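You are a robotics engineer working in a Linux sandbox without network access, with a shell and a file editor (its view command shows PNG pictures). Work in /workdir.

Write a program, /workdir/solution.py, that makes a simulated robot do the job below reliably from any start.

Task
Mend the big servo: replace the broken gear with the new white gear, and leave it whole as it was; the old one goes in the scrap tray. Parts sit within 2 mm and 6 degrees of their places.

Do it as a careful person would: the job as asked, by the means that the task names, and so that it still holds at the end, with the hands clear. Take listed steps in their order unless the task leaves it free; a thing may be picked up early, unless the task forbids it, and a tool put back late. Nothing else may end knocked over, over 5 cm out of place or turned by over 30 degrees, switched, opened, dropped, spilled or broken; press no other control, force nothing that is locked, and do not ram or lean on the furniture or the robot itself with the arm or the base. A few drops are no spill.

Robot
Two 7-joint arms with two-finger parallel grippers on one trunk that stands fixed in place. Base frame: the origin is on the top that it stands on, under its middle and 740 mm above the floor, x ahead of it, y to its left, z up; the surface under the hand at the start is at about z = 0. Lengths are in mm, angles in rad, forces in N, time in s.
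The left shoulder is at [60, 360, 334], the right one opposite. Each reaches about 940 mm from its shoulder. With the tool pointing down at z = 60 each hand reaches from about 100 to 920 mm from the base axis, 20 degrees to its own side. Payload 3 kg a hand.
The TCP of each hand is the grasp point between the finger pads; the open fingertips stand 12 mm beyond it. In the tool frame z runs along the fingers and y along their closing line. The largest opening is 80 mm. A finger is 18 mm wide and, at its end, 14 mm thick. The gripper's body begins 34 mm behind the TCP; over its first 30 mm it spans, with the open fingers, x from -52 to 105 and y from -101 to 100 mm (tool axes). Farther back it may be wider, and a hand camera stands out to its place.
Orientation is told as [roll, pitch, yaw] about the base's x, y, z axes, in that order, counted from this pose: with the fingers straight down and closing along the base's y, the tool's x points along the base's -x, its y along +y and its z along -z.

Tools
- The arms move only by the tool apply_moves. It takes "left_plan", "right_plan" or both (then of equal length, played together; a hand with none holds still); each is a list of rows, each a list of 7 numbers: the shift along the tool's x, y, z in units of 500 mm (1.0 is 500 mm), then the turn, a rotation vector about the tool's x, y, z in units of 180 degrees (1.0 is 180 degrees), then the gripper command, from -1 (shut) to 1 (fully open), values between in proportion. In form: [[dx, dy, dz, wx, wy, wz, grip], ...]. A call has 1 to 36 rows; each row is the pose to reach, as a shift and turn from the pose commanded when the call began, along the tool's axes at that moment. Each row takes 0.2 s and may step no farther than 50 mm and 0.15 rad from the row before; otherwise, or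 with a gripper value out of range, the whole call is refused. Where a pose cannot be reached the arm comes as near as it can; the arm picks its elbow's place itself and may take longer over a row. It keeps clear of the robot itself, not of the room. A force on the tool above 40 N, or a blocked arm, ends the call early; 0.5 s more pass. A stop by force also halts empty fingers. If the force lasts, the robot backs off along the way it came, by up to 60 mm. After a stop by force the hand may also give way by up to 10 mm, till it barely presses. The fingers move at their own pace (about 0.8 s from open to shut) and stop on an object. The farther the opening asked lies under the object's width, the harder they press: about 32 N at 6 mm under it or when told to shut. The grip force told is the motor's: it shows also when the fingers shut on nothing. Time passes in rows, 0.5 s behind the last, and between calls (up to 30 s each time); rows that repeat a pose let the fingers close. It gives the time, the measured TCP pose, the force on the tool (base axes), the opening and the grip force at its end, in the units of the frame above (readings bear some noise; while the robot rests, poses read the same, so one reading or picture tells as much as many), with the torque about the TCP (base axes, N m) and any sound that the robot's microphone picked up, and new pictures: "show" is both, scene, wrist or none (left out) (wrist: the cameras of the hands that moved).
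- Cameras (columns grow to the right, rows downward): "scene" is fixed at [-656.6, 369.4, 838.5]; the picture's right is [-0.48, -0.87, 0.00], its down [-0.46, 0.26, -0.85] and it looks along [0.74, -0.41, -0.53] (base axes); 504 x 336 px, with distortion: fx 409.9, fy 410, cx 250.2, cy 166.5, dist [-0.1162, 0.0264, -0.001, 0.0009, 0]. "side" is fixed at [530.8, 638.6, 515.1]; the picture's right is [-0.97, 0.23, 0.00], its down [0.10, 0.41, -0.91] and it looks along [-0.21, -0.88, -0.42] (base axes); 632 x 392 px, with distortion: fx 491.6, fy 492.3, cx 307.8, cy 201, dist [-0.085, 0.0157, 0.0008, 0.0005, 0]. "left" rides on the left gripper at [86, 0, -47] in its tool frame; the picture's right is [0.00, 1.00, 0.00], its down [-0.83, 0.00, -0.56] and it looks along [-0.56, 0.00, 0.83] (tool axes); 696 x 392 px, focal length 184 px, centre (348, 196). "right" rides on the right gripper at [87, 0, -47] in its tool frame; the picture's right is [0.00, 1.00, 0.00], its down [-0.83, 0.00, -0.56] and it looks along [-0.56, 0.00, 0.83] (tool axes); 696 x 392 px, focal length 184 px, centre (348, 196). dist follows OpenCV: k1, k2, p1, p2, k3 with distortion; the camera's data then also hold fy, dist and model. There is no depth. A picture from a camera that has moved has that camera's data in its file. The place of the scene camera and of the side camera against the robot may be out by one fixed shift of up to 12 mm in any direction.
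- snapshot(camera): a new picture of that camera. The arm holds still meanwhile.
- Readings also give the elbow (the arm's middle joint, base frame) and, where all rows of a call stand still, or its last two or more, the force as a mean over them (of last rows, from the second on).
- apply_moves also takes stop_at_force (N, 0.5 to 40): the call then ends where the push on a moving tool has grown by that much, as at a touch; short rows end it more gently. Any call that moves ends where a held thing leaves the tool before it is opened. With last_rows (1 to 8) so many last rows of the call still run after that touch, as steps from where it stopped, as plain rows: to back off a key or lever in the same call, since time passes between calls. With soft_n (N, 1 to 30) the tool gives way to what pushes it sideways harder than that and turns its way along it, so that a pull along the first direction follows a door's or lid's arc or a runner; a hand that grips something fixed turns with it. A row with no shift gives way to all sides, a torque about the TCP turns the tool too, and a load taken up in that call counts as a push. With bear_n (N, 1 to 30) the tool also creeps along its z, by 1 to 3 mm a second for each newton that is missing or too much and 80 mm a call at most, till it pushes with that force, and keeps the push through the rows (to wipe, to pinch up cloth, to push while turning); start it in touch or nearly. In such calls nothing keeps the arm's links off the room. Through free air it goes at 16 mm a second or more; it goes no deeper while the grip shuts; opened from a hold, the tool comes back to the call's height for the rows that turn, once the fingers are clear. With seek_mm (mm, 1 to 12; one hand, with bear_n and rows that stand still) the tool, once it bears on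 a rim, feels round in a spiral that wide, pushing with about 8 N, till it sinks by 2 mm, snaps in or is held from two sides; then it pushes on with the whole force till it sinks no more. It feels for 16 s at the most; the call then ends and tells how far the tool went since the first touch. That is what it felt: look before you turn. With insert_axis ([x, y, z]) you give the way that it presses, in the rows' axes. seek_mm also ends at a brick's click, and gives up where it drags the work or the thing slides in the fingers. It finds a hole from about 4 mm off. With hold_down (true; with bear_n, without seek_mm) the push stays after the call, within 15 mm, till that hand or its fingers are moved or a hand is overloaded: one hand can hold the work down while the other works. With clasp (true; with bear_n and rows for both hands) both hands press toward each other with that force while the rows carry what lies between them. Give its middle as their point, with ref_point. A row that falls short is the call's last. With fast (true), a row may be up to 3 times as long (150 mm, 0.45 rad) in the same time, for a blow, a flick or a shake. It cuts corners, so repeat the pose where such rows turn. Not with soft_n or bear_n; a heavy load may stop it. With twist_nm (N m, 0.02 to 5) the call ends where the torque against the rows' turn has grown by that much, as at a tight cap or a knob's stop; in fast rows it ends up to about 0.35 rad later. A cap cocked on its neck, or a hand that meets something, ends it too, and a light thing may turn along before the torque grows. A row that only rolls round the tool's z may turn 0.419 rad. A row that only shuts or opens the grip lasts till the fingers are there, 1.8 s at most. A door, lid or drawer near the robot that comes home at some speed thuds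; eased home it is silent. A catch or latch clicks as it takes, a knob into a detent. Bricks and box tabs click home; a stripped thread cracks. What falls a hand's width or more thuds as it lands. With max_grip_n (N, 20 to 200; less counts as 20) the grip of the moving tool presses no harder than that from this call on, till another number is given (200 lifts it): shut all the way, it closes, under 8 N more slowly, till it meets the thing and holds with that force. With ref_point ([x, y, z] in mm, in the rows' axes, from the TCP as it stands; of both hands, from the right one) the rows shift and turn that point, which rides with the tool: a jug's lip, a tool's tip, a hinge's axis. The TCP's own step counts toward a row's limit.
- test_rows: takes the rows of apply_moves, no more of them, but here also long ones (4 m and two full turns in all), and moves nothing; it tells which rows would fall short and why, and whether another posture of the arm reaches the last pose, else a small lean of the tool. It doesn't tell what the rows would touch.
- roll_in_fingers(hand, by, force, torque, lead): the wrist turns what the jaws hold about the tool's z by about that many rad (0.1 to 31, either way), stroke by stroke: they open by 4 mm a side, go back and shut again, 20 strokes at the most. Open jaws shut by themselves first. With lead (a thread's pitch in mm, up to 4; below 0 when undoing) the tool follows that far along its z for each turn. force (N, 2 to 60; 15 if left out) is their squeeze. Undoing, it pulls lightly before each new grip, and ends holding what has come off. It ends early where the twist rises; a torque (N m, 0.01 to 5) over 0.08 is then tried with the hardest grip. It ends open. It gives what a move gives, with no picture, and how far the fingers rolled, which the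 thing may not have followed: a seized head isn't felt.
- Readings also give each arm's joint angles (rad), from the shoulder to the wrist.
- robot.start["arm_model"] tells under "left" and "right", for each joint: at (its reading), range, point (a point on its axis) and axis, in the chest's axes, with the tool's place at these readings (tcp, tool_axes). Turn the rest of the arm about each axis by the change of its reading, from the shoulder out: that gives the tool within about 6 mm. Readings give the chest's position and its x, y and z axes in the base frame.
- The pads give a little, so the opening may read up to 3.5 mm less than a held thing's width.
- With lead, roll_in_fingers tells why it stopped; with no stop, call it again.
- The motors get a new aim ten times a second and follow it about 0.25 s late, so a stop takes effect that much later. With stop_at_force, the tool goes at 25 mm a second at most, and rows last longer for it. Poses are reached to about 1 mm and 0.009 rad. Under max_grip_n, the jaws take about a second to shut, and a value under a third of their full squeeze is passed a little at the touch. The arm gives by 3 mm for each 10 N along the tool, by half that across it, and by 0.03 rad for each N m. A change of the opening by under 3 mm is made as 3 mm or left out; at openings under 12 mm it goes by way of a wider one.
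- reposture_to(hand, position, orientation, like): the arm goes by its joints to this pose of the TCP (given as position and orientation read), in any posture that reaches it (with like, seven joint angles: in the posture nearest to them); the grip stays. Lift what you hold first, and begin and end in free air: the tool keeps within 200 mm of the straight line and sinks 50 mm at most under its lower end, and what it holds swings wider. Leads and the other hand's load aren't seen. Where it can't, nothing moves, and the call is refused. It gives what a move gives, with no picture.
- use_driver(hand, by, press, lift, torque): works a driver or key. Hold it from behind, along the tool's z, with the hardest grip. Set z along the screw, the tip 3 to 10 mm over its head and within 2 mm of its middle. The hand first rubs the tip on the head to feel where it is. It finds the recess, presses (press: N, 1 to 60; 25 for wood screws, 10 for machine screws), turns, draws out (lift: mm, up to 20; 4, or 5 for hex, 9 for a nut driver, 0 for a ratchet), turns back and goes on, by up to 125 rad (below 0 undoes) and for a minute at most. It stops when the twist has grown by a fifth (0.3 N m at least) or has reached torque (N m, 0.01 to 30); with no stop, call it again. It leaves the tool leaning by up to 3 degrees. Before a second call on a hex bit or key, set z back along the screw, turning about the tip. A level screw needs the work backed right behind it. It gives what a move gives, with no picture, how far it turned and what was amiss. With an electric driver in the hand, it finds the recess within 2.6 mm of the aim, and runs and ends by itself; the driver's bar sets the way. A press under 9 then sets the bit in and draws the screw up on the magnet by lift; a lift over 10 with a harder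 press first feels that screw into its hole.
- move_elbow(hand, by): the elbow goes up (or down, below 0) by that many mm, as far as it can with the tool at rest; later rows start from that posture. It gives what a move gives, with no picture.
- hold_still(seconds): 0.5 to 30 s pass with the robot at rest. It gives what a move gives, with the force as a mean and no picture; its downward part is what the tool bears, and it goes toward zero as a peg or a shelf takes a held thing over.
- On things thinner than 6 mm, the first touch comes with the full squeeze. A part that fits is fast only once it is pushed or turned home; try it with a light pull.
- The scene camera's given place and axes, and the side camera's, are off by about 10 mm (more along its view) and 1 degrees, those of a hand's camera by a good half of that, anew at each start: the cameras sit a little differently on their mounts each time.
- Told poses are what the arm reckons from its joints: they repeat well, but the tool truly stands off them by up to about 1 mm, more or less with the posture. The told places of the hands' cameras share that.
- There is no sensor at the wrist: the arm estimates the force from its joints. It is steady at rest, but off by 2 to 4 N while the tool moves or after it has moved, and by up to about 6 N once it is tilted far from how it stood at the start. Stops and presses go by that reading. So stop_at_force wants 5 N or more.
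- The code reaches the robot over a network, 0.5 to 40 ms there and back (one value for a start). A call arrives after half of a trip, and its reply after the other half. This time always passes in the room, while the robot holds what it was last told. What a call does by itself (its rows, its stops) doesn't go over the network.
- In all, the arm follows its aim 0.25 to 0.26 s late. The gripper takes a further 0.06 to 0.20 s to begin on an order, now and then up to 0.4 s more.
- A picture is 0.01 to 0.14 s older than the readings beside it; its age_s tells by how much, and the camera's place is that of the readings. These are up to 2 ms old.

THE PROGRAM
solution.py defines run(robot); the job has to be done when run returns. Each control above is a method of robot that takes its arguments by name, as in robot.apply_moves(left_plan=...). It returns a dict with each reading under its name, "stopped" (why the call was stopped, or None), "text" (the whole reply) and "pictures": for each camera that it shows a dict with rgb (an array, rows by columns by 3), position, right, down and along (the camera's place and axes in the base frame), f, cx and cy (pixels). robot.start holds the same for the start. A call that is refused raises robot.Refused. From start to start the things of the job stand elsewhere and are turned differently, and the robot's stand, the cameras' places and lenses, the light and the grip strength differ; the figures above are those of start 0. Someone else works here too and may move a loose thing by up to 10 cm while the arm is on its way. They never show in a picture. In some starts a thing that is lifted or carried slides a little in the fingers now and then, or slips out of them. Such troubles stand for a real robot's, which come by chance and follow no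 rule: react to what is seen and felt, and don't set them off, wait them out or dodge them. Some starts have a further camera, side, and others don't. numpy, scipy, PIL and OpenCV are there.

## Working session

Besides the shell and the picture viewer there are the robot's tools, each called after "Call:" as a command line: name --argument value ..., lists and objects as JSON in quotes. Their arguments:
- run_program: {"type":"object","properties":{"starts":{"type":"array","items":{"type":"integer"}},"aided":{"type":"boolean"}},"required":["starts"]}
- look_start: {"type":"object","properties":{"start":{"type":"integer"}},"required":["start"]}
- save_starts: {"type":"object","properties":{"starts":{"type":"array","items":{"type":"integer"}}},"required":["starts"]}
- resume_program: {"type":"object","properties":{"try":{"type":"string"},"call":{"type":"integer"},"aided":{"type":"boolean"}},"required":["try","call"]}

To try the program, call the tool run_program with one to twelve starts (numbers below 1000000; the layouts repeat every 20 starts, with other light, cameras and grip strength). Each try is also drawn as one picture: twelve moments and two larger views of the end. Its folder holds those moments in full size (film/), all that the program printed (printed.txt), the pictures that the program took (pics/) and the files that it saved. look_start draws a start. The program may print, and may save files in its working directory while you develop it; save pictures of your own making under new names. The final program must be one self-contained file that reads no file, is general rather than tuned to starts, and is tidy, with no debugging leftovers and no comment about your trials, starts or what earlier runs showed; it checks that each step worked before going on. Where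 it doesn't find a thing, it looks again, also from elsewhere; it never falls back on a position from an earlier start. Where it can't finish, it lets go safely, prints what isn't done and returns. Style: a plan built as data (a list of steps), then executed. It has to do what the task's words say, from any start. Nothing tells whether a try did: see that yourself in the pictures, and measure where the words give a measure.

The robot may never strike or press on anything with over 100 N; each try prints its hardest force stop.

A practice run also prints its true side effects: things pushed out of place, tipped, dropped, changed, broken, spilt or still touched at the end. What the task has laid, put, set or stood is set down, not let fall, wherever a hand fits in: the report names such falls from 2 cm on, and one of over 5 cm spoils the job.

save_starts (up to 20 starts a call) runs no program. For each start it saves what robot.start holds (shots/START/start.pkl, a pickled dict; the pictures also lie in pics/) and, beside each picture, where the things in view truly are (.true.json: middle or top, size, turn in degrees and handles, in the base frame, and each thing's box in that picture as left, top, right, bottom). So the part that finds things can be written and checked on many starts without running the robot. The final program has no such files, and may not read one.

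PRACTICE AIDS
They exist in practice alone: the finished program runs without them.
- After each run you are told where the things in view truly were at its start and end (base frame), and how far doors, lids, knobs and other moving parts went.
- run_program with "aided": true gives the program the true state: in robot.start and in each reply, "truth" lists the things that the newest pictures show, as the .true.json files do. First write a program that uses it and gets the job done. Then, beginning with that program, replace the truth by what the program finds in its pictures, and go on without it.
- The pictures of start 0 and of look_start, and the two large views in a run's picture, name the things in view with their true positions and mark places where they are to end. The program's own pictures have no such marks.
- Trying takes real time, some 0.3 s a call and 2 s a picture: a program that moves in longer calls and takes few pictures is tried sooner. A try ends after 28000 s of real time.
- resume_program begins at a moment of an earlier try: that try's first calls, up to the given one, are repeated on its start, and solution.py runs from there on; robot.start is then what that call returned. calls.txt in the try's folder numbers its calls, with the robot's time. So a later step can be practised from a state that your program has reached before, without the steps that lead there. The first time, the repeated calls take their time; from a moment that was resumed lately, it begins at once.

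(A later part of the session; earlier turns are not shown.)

View /workdir/v/a.png

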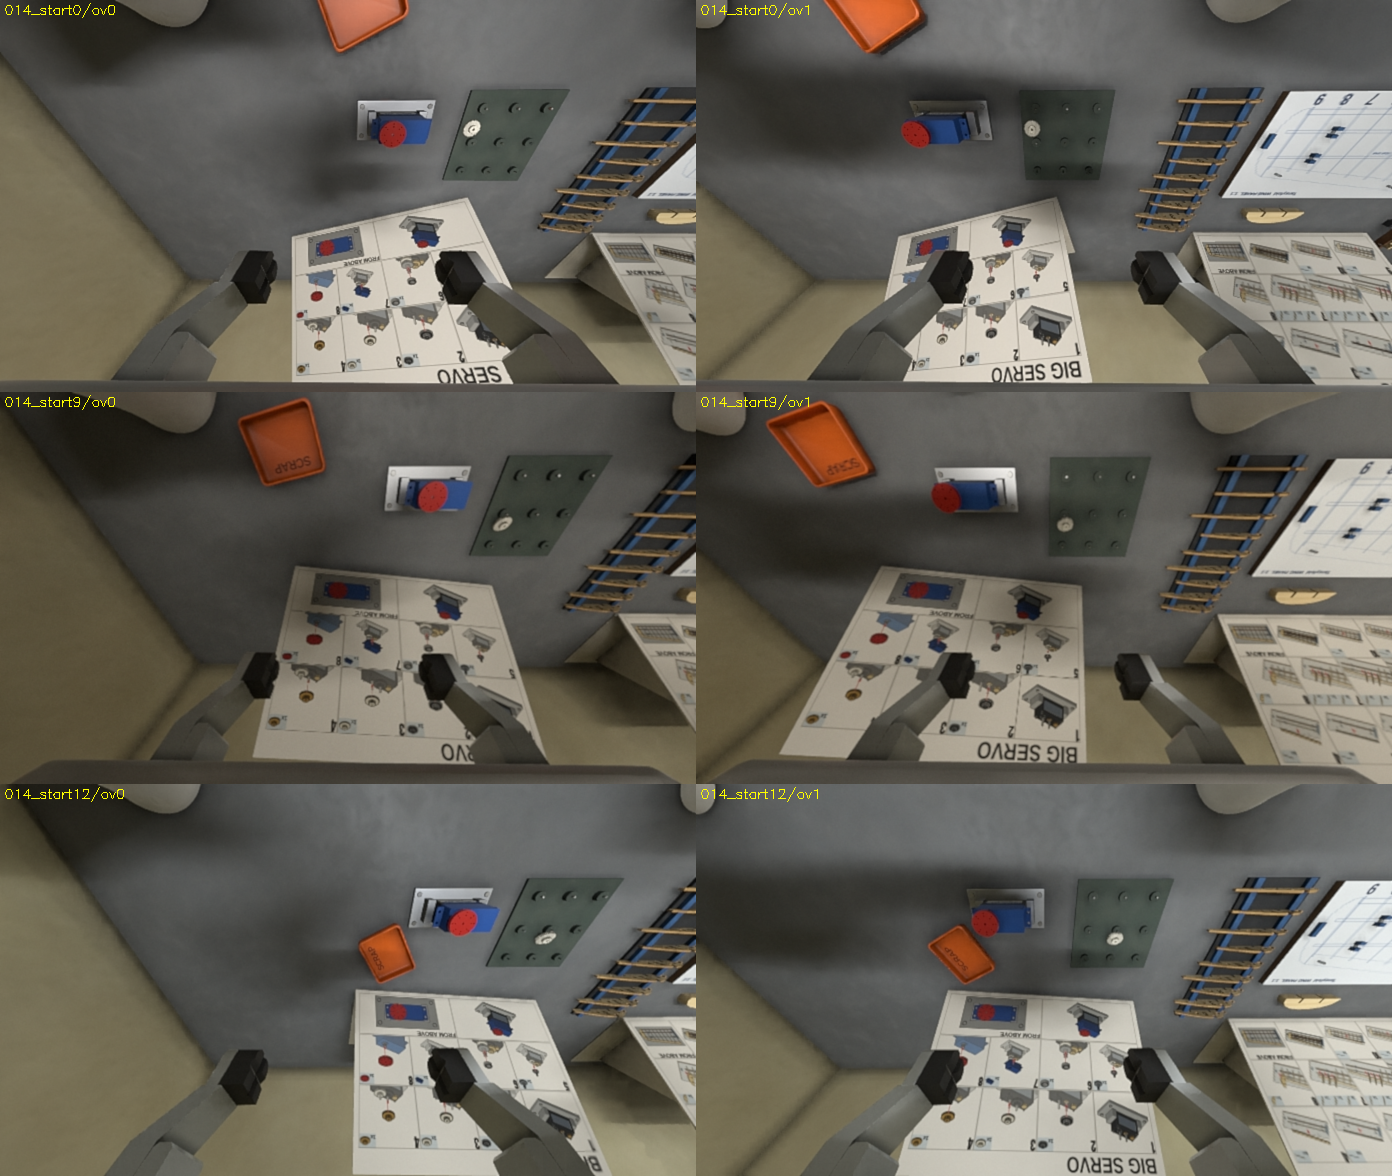

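View /workdir/v/b.png

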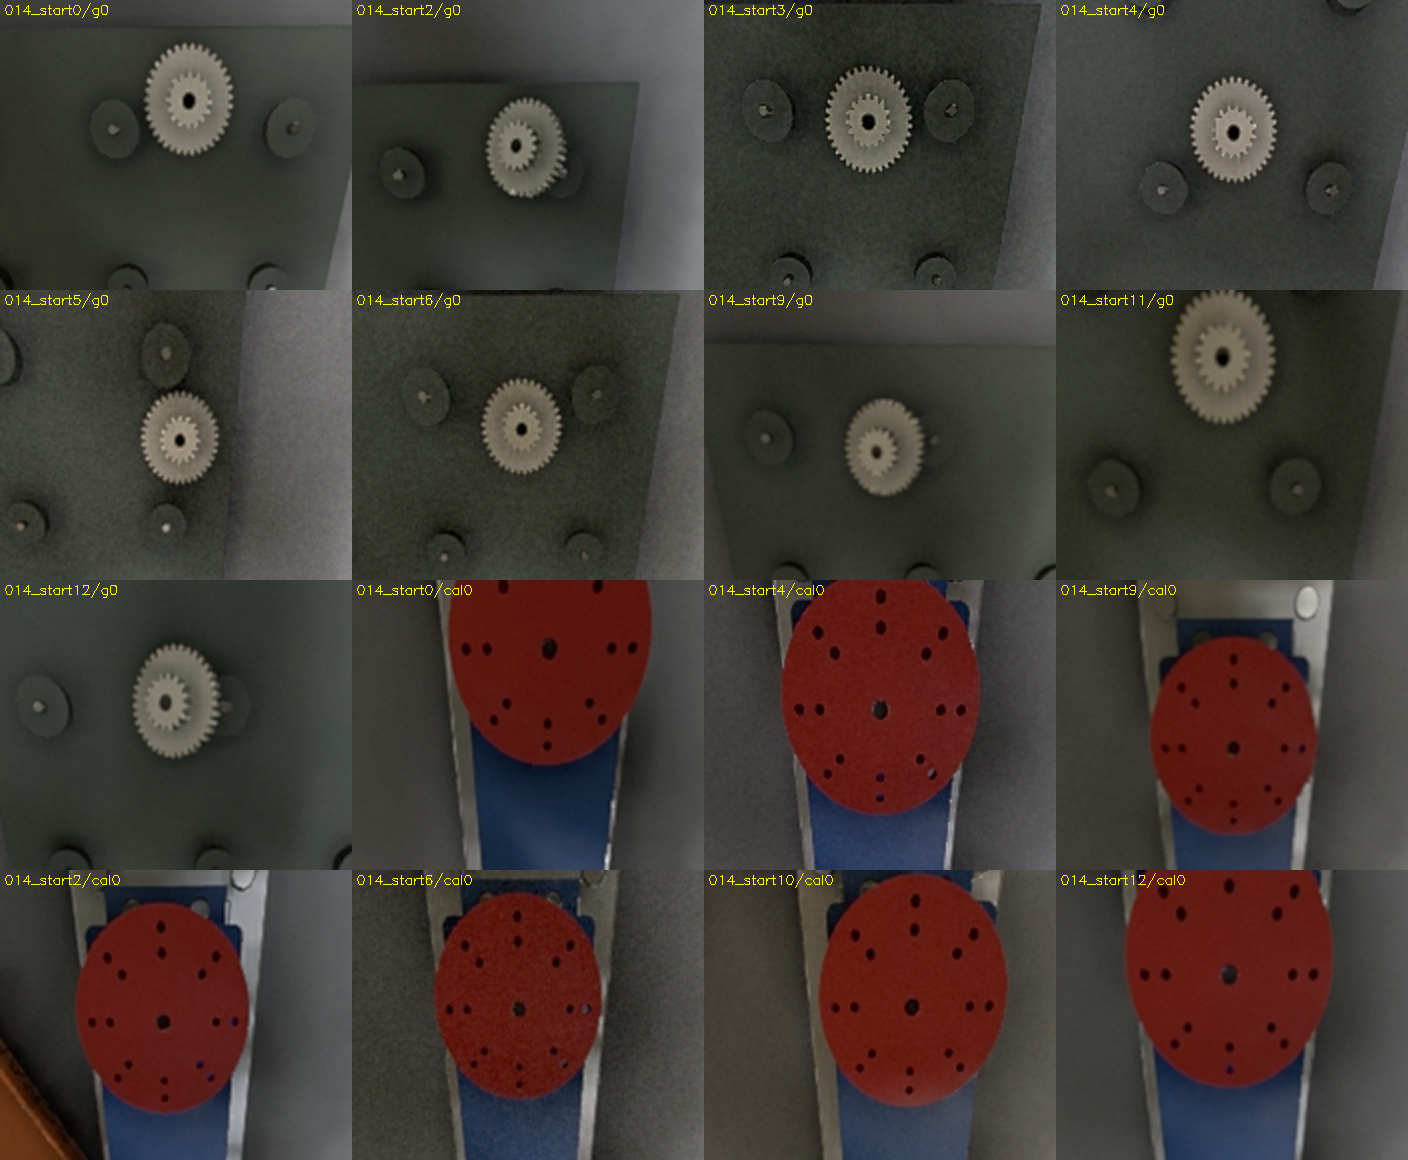

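```bash
cd /workdir && ls && cat dev/lib.py && cat dev/s1.py && cat dev/pm.py
```

```text
dev
pics
runs
shots
solution.py
start0
v
import numpy as np, cv2, pickle, math
from scipy.spatial.transform import Rotation as Rot

R0 = np.diag([-1.0, 1.0, -1.0])
def ori(roll=0, pitch=0, yaw=0):
    return Rot.from_euler('xyz', [roll, pitch, yaw]).as_matrix() @ R0

STD = ('time:', 'left_', 'right_', 'chest', 'head pan', 'left joints allow', 'right joints allow', 'stops so far')
def extra(r):
    for l in r['text'].split('\n'):
        if l and not l.startswith(STD): print('   >>', l)
def things(r, skip=('rib', 'leaflet', 'tray')):
    for x in r.get('truth') or []:
        if not any(k in x['name'] for k in skip): print('    ', x['name'], x.get('centre'), x.get('size'), 'yaw', x.get('yaw'), 'tilt', x.get('tilt'), x.get('foot_top_z'))

class Arm:
    def __init__(s, robot, side):
        s.r, s.side = robot, side
        s.last = robot.start
        s.sync()
        s.grip = min(1.0, s.last[side + '_gripper_width'] / 40 - 1)
        s.n = 0
    def pos(s): return np.array(s.last[s.side + '_position'], float)
    def rot(s): return ori(*s.last[s.side + '_orientation'])
    def force(s): return np.array(s.last[s.side + '_contact_force'], float)
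    def width(s): return s.last[s.side + '_gripper_width']
    def sync(s):
        s.p, s.R = s.pos(), s.rot()
    def rows(s, p, R, grip, step, astep):
        d = s.R.T @ (p - s.p); w = Rot.from_matrix(s.R.T @ R).as_rotvec()
        n = max(1, math.ceil(np.linalg.norm(d) / step), math.ceil(np.linalg.norm(w) / astep))
        return d, w, n
    def go(s, p=None, R=None, width=None, step=40, astep=0.12, hold=0, **kw):
        p = s.p.copy() if p is None else np.array(p, float)
        R = s.R.copy() if R is None else R
        if width is not None: s.grip = float(np.clip(width / 40 - 1, -1, 1))
        while True:
            d, w, n = s.rows(p, R, s.grip, step, astep)
            k = min(n, 36 - hold)
            rows = [[*(d * i / n / 500), *(w * i / n / math.pi), s.grip] for i in range(1, k + 1)]
            if k == n: rows += [rows[-1]] * hold
            rows = [[float(x) for x in r] for r in rows]
            s.last = s.r.apply_moves(**{s.side + '_plan': rows}, **kw)
            extra(s.last)
            if s.last['stopped']:
                print('  STOPPED', s.last['stopped']); s.sync(); return s.last
            s.p = s.p + s.R @ (d * k / n); s.R = s.R @ Rot.from_rotvec(w * k / n).as_matrix()
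            if np.linalg.norm(s.p - s.pos()) > 13 and not ('bear_n' in kw or 'soft_n' in kw): raise RuntimeError('short ' + s.last['text'])
            if k == n: return s.last
    def show(s, tag=''):
        L = s.last; a = s.side
        print(tag, 't', L['time'], 'cmd', np.round(s.p, 1), 'pos', L[a + '_position'], 'ori', L[a + '_orientation'], 'F', L[a + '_contact_force'], 'T', L[a+'_torque'], 'w', L[a + '_gripper_width'], 'gf', L[a + '_grip_force'])
    def snap(s, name, cam=None):
        cam = cam or s.side
        r = s.r.snapshot(camera=cam)
        s.last = {**s.last, 'truth': r.get('truth')}
        pic = dict(r['pictures'][cam])
        pic['tcp'] = s.pos(); pic['R'] = s.rot(); pic['truth'] = r.get('truth'); pic['width'] = s.width(); pic['side']=s.side
        pickle.dump(pic, open(name + '.pkl', 'wb'))

        return pic
def truth(r, name):
    t = r['truth']
    if isinstance(t, dict): t = t.get('things', t)
    for x in t:
        if x['name'] == name: return x

def fine(A, p, n=3, tol=0.15):
    p = np.array(p, float); A.go(p)
    for i in range(n):
        e = p - A.pos()
        if np.abs(e).max() < tol: break
        A.go(A.p + e)
def one(A, name):
    x = truth(A.last, name)
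    return (x['centre'], x['yaw'], x['tilt']) if x else None
def run(robot):
    L = Arm(robot, 'left'); A = Arm(robot, 'right')
    d = np.array(truth(robot.start, 'servo disc')['centre']); g = np.array(truth(robot.start, 'white gear')['centre'])
    pickle.dump(robot.start['truth'], open('truth.pkl', 'wb'))
    L.go([*L.p[:2], 400]); A.go([*A.p[:2], 400]); L.go([430, 430, 400])
    Y = lambda a: ori(0, 0, math.radians(a))
    A.go([330, -170, 380], Y(0))
    A.go([260, -120, 290], Y(0)); A.snap('ov0')
    A.go([260, 110, 290], Y(0)); A.snap('ov1')
    A.go([290, 0, 290], Y(90)); A.snap('ov2')
    def above(t, yaw, z, f=1.0, side=0):
        R = Y(yaw); p = np.array([t[0], t[1], z]) - R[:, 0] * 87 * f - R[:, 1] * side
        A.go(p, R)
    A.go([*d[:2], 150], Y(90))
    k = 0
    for yaw, z, f, sd in [(90, 125, 1, 0), (90, 108, 0, 0), (90, 115, 0.5, 40), (150, 108, 0, 0), (150, 125, 1, 0), (90, 115, 0.5, -40), (20, 108, 0, 0), (20, 125, 0.6, 0), (90, 170, 1, 0)]:
        above(d, yaw, z, f, sd); A.snap(f'cal{k}'); k += 1
    A.go([d[0] + 10, d[1] + 200, 150], Y(90)); A.snap('mat0')
    try:
        above(g, 90, 110); A.snap('g0')
    except RuntimeError as e:
        print(e); A.sync()
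    A.go([*g[:2], 50], Y(90)); A.snap('g1'); print(one(A, 'white gear'))
    A.go([*g[:2], 150])
import sys,cv2,numpy as np,pickle,os
# usage: pm.py out cols scale gamma x0 y0 x1 y1 pkl-files...
out=sys.argv[1]; cols=int(sys.argv[2]); sc=float(sys.argv[3]); g=float(sys.argv[4]); x0,y0,x1,y1=map(int,sys.argv[5:9])
ims=[]
for f in sys.argv[9:]:
    if not os.path.exists(f): continue
    im=(pickle.load(open(f,'rb'))['rgb'][:,:,::-1] if f.endswith('pkl') else cv2.imread(f))[y0:y1,x0:x1]
    im=((im/255.)**g*255).astype(np.uint8)
    im=cv2.resize(im,None,fx=sc,fy=sc,interpolation=cv2.INTER_CUBIC if sc>=1 else cv2.INTER_AREA)
    cv2.putText(im,'/'.join(f.split('/')[-2:])[:-4],(4,14),0,0.45,(0,255,255),1)
    ims.append(im)
while len(ims)%cols: ims.append(np.zeros_like(ims[0]))
cv2.imwrite(out,np.vstack([np.hstack(ims[i:i+cols]) for i in range(0,len(ims),cols)]))
```

```bash
cd /workdir && ls runs | head -50; ls runs/014_start0; cat shots/0/pics/000_scene.true.json | head -c 3000
```

```text
002_start7
003_start1
004_start1
005_start1
006_start1
007_start1
008_start1
009_start1
010_start1
011_start1
012_start1
013_start1
014_start0
014_start10
014_start11
014_start12
014_start2
014_start3
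014_start4
014_start5
014_start6
014_start7
014_start8
014_start9
cal0.pkl
cal1.pkl
cal2.pkl
cal3.pkl
cal4.pkl
cal5.pkl
cal6.pkl
cal7.pkl
cal8.pkl
calls.txt
film
film.png
g0.pkl
g1.pkl
mat0.pkl
ov0.pkl
ov1.pkl
ov2.pkl
pics
printed.txt
solution.py
truth.pkl
{"time_s": 0.0, "things": [{"name": "white gear", "centre": [265.0, 83.0, 11.0], "size": [26.0, 26.0, 10.0], "yaw": -77.0, "tilt": 0, "foot_top_z": [6.0, 16.0], "box": [184, 231, 192, 238]}, {"name": "gear cover", "centre": [253.0, -50.0, 63.0], "size": [84.0, 32.0, 29.0], "yaw": -90.0, "tilt": 0, "foot_top_z": [48.0, 77.0], "box": [213, 204, 241, 220]}, {"name": "servo disc", "centre": [253.0, -67.0, 84.0], "size": [34.0, 34.0, 10.0], "yaw": -90.0, "tilt": 0, "foot_top_z": [79.0, 89.0], "box": [226, 199, 238, 207]}, {"name": "scrap tray", "top": [108.0, -111.0, 4.0], "size": [88.0, 68.0], "yaw": 113.0}, {"name": "servo leaflet", "centre": [563.0, -43.0, 133.0], "size": [420.0, 193.0, 265.0], "yaw": -73.0, "tilt": 0, "foot_top_z": [0.0, 265.0], "box": [123, 95, 247, 216]}]}
```

```bash
cd /workdir && python3 dev/pm.py v/a.png 2 1 0.8 0 0 696 392 runs/014_start0/ov0.pkl runs/014_start0/ov1.pkl runs/014_start3/ov0.pkl runs/014_start3/ov1.pkl runs/014_start5/ov0.pkl runs/014_start5/ov1.pkl && python3 dev/pm.py v/b.png 2 1 0.8 0 0 696 392 runs/014_start0/cal0.pkl runs/014_start0/cal1.pkl runs/014_start0/cal2.pkl runs/014_start0/mat0.pkl runs/014_start0/g0.pkl runs/014_start0/g1.pkl
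```

```text
(no output)
```

View /workdir/v/a.png

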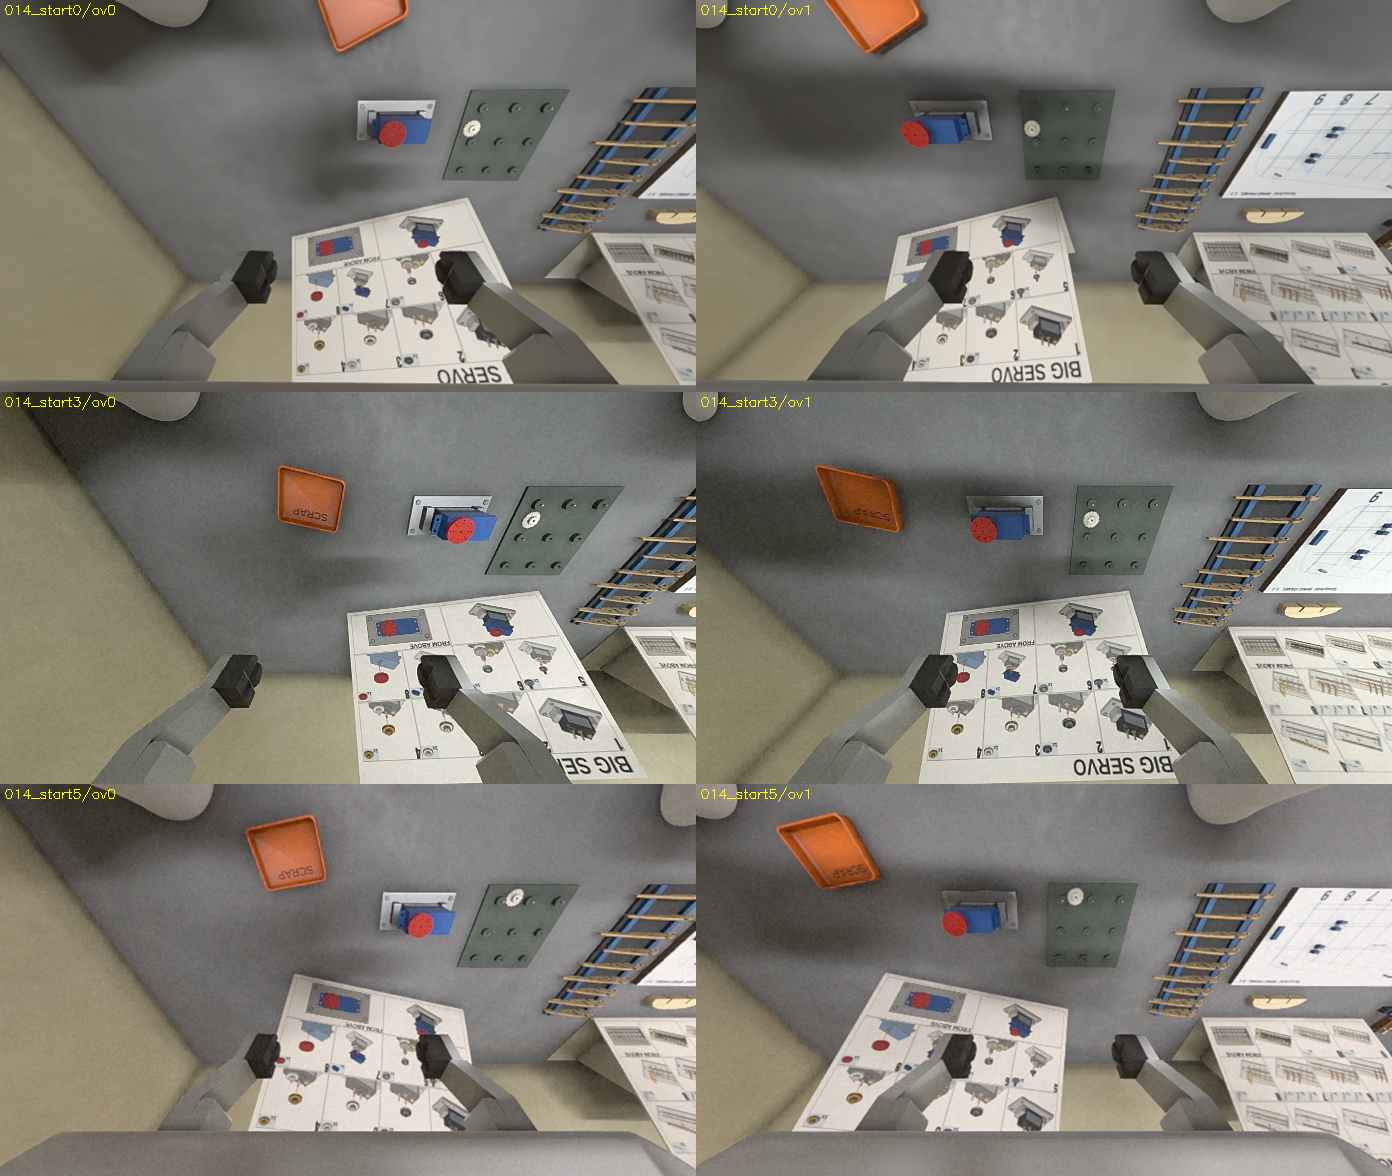

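View /workdir/v/b.png

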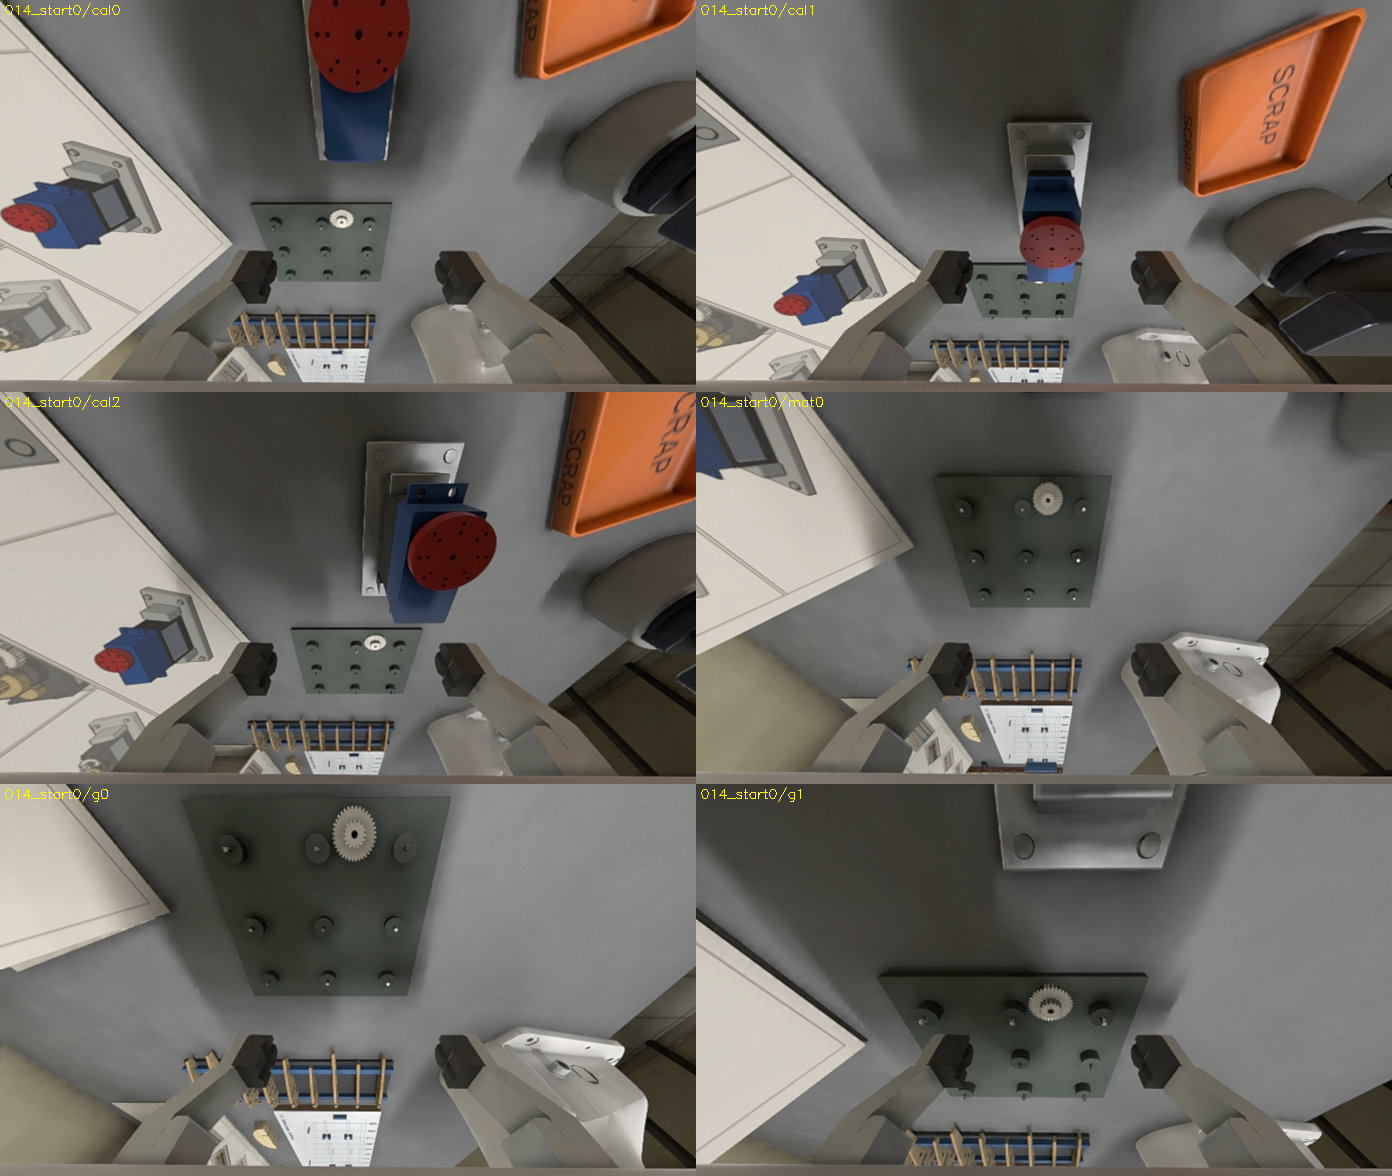

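```bash
cd /workdir && ls runs/006_start1 runs/007_start1 runs/008_start1 runs/009_start1 | tr '\n' ' '; python3 dev/pm.py v/a.png 4 2 0.7 260 110 436 330 $(ls runs/008_start1/*.pkl | head -12)
```

```text
runs/006_start1: c_a.pkl c_a.png c_b.pkl c_b.png c_c.pkl c_c.png c_d.pkl c_d.png calls.txt d_a.pkl d_a.png d_b.pkl d_b.png d_c.pkl d_c.png d_d.pkl d_d.png d_e.pkl d_e.png d_f.pkl d_f.png film film.png pics printed.txt solution.py  runs/007_start1: calls.txt film film.png pics printed.txt solution.py t_a.pkl t_a.png t_b.pkl t_b.png t_c.pkl t_c.png t_d.pkl t_d.png  runs/008_start1: brass_a.pkl brass_a.png brass_b.pkl brass_b.png brass_c.pkl brass_c.png brk_a.pkl brk_a.png brk_b.pkl brk_b.png brk_c.pkl brk_c.png calls.txt film film.png out_a.pkl out_a.png out_b.pkl out_b.png out_c.pkl out_c.png pics printed.txt solution.py t_a.pkl t_a.png t_b.pkl t_b.png t_c.pkl t_c.png t_d.pkl t_d.png t_e.pkl t_e.png  runs/009_start1: calls.txt film film.png pics printed.txt solution.py x.pkl x.png 
```

View /workdir/v/a.png

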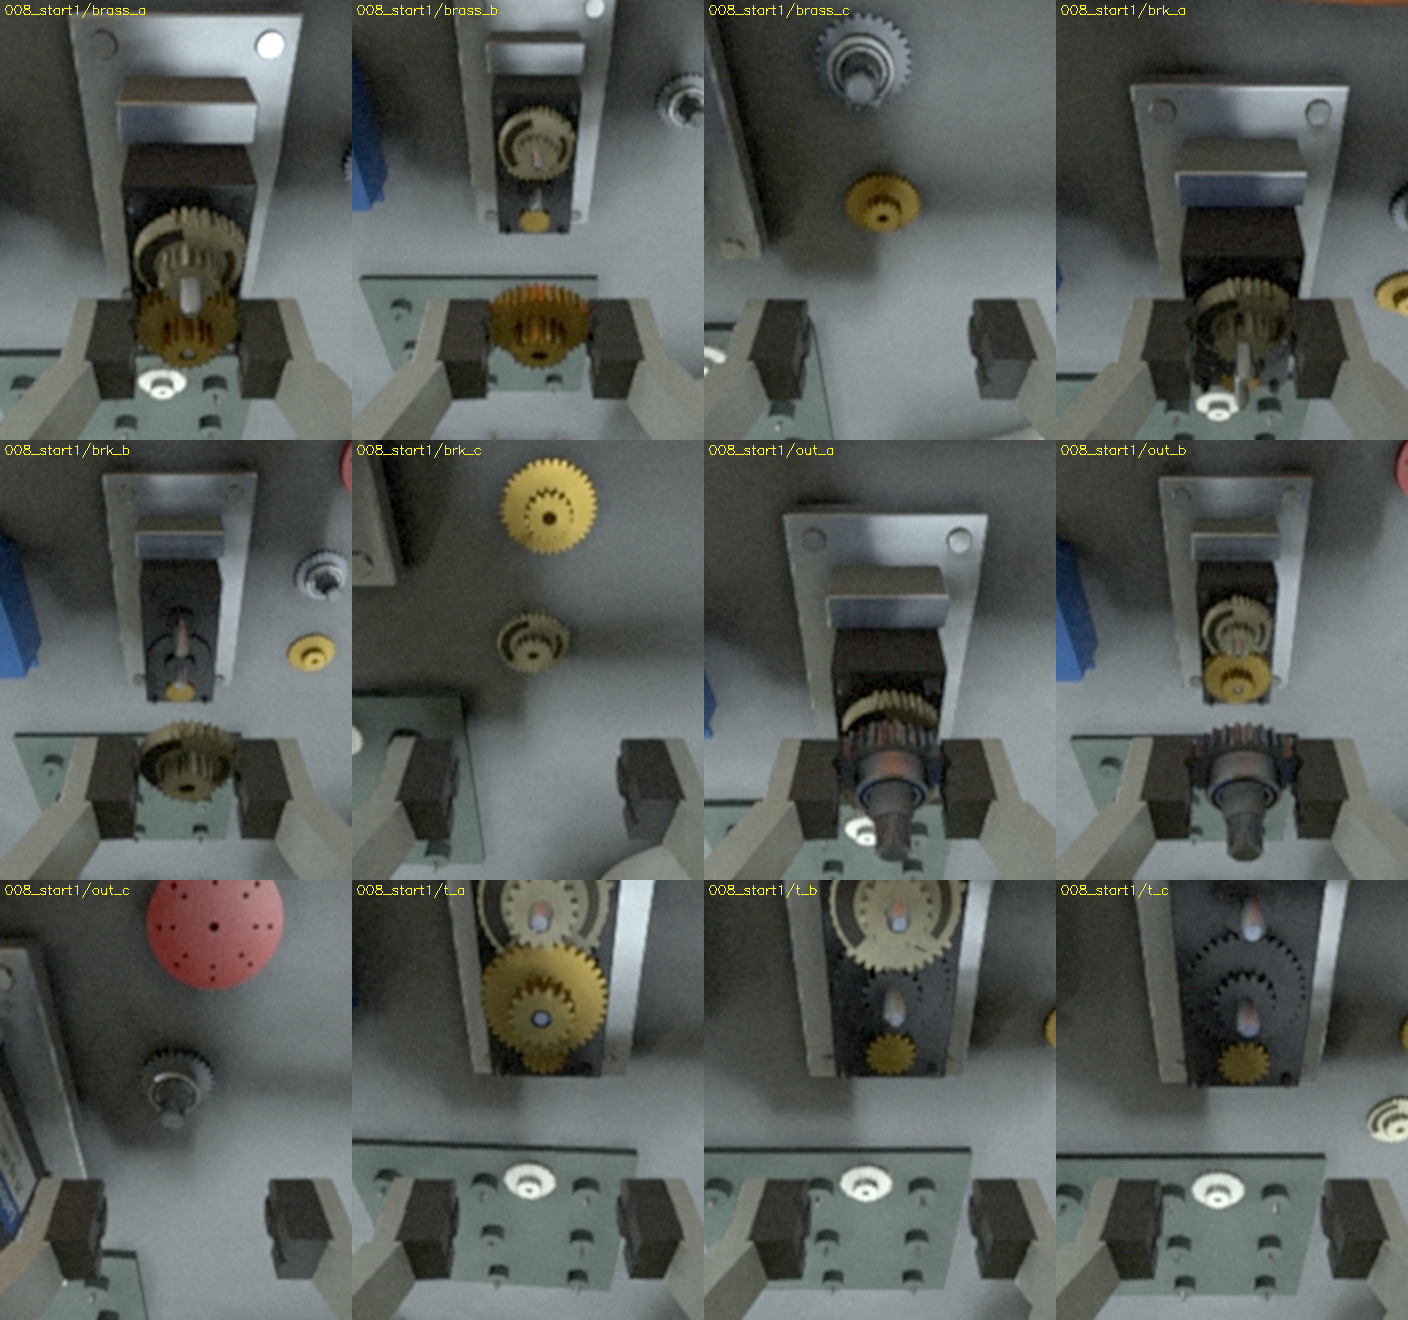

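```bash
cd /workdir && python3 dev/pm.py v/a.png 4 1.6 0.7 240 40 456 340 runs/006_start1/c_[abcd].pkl runs/006_start1/d_[bdef].pkl runs/007_start1/t_[abcd].pkl; python3 - <<'E'
import pickle
s=pickle.load(open('/workdir/shots/0/start.pkl','rb'))
for k in ('left','right'):
    m=s['arm_model'][k]
    print(k, {a:b for a,b in m.items() if a!='joints'} if isinstance(m,dict) else '')
    for j in m['joints']: print('  ',j)
print(s.keys())
E
```

```text
left {'at': [0.52273, 0.43005, -0.02251, 1.39958, 0.0089, 1.31249, 0.50143], 'range': [[-2.86234, 2.86234], [-1.72788, 1.72788], [-2.86234, 2.86234], [0.10472, 3.03687], [-2.86234, 2.86234], [-0.57596, 3.12414], [-3.64774, 2.07694]], 'point': [[60.0, 360.0, 0.0], [60.0, 360.0, 0.0], [174.2, 294.2, 287.3], [240.0, 258.4, 252.9], [584.0, 69.6, 234.4], [584.0, 69.6, 234.4], [661.2, 27.5, 127.3]], 'axis': [[0.0, 0.0, -1.0], [0.4993, 0.8665, 0.0], [-0.3613, 0.2082, -0.9089], [0.4815, 0.8764, 0.0094], [-0.8484, 0.4634, 0.2558], [0.4795, 0.8776, 0.0007], [0.0001, -0.0008, 1.0]], 'slides': [False, False, False, False, False, False, False], 'tcp': [661.2, 27.6, 27.3], 'tool_axes': [[-1.0, -0.0014, 0.0001], [-0.0014, 1.0, 0.0008], [-0.0001, 0.0008, -1.0]]}Traceback (most recent call last):
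  File "<stdin>", line 6, in <module>
KeyError: 'joints'
```

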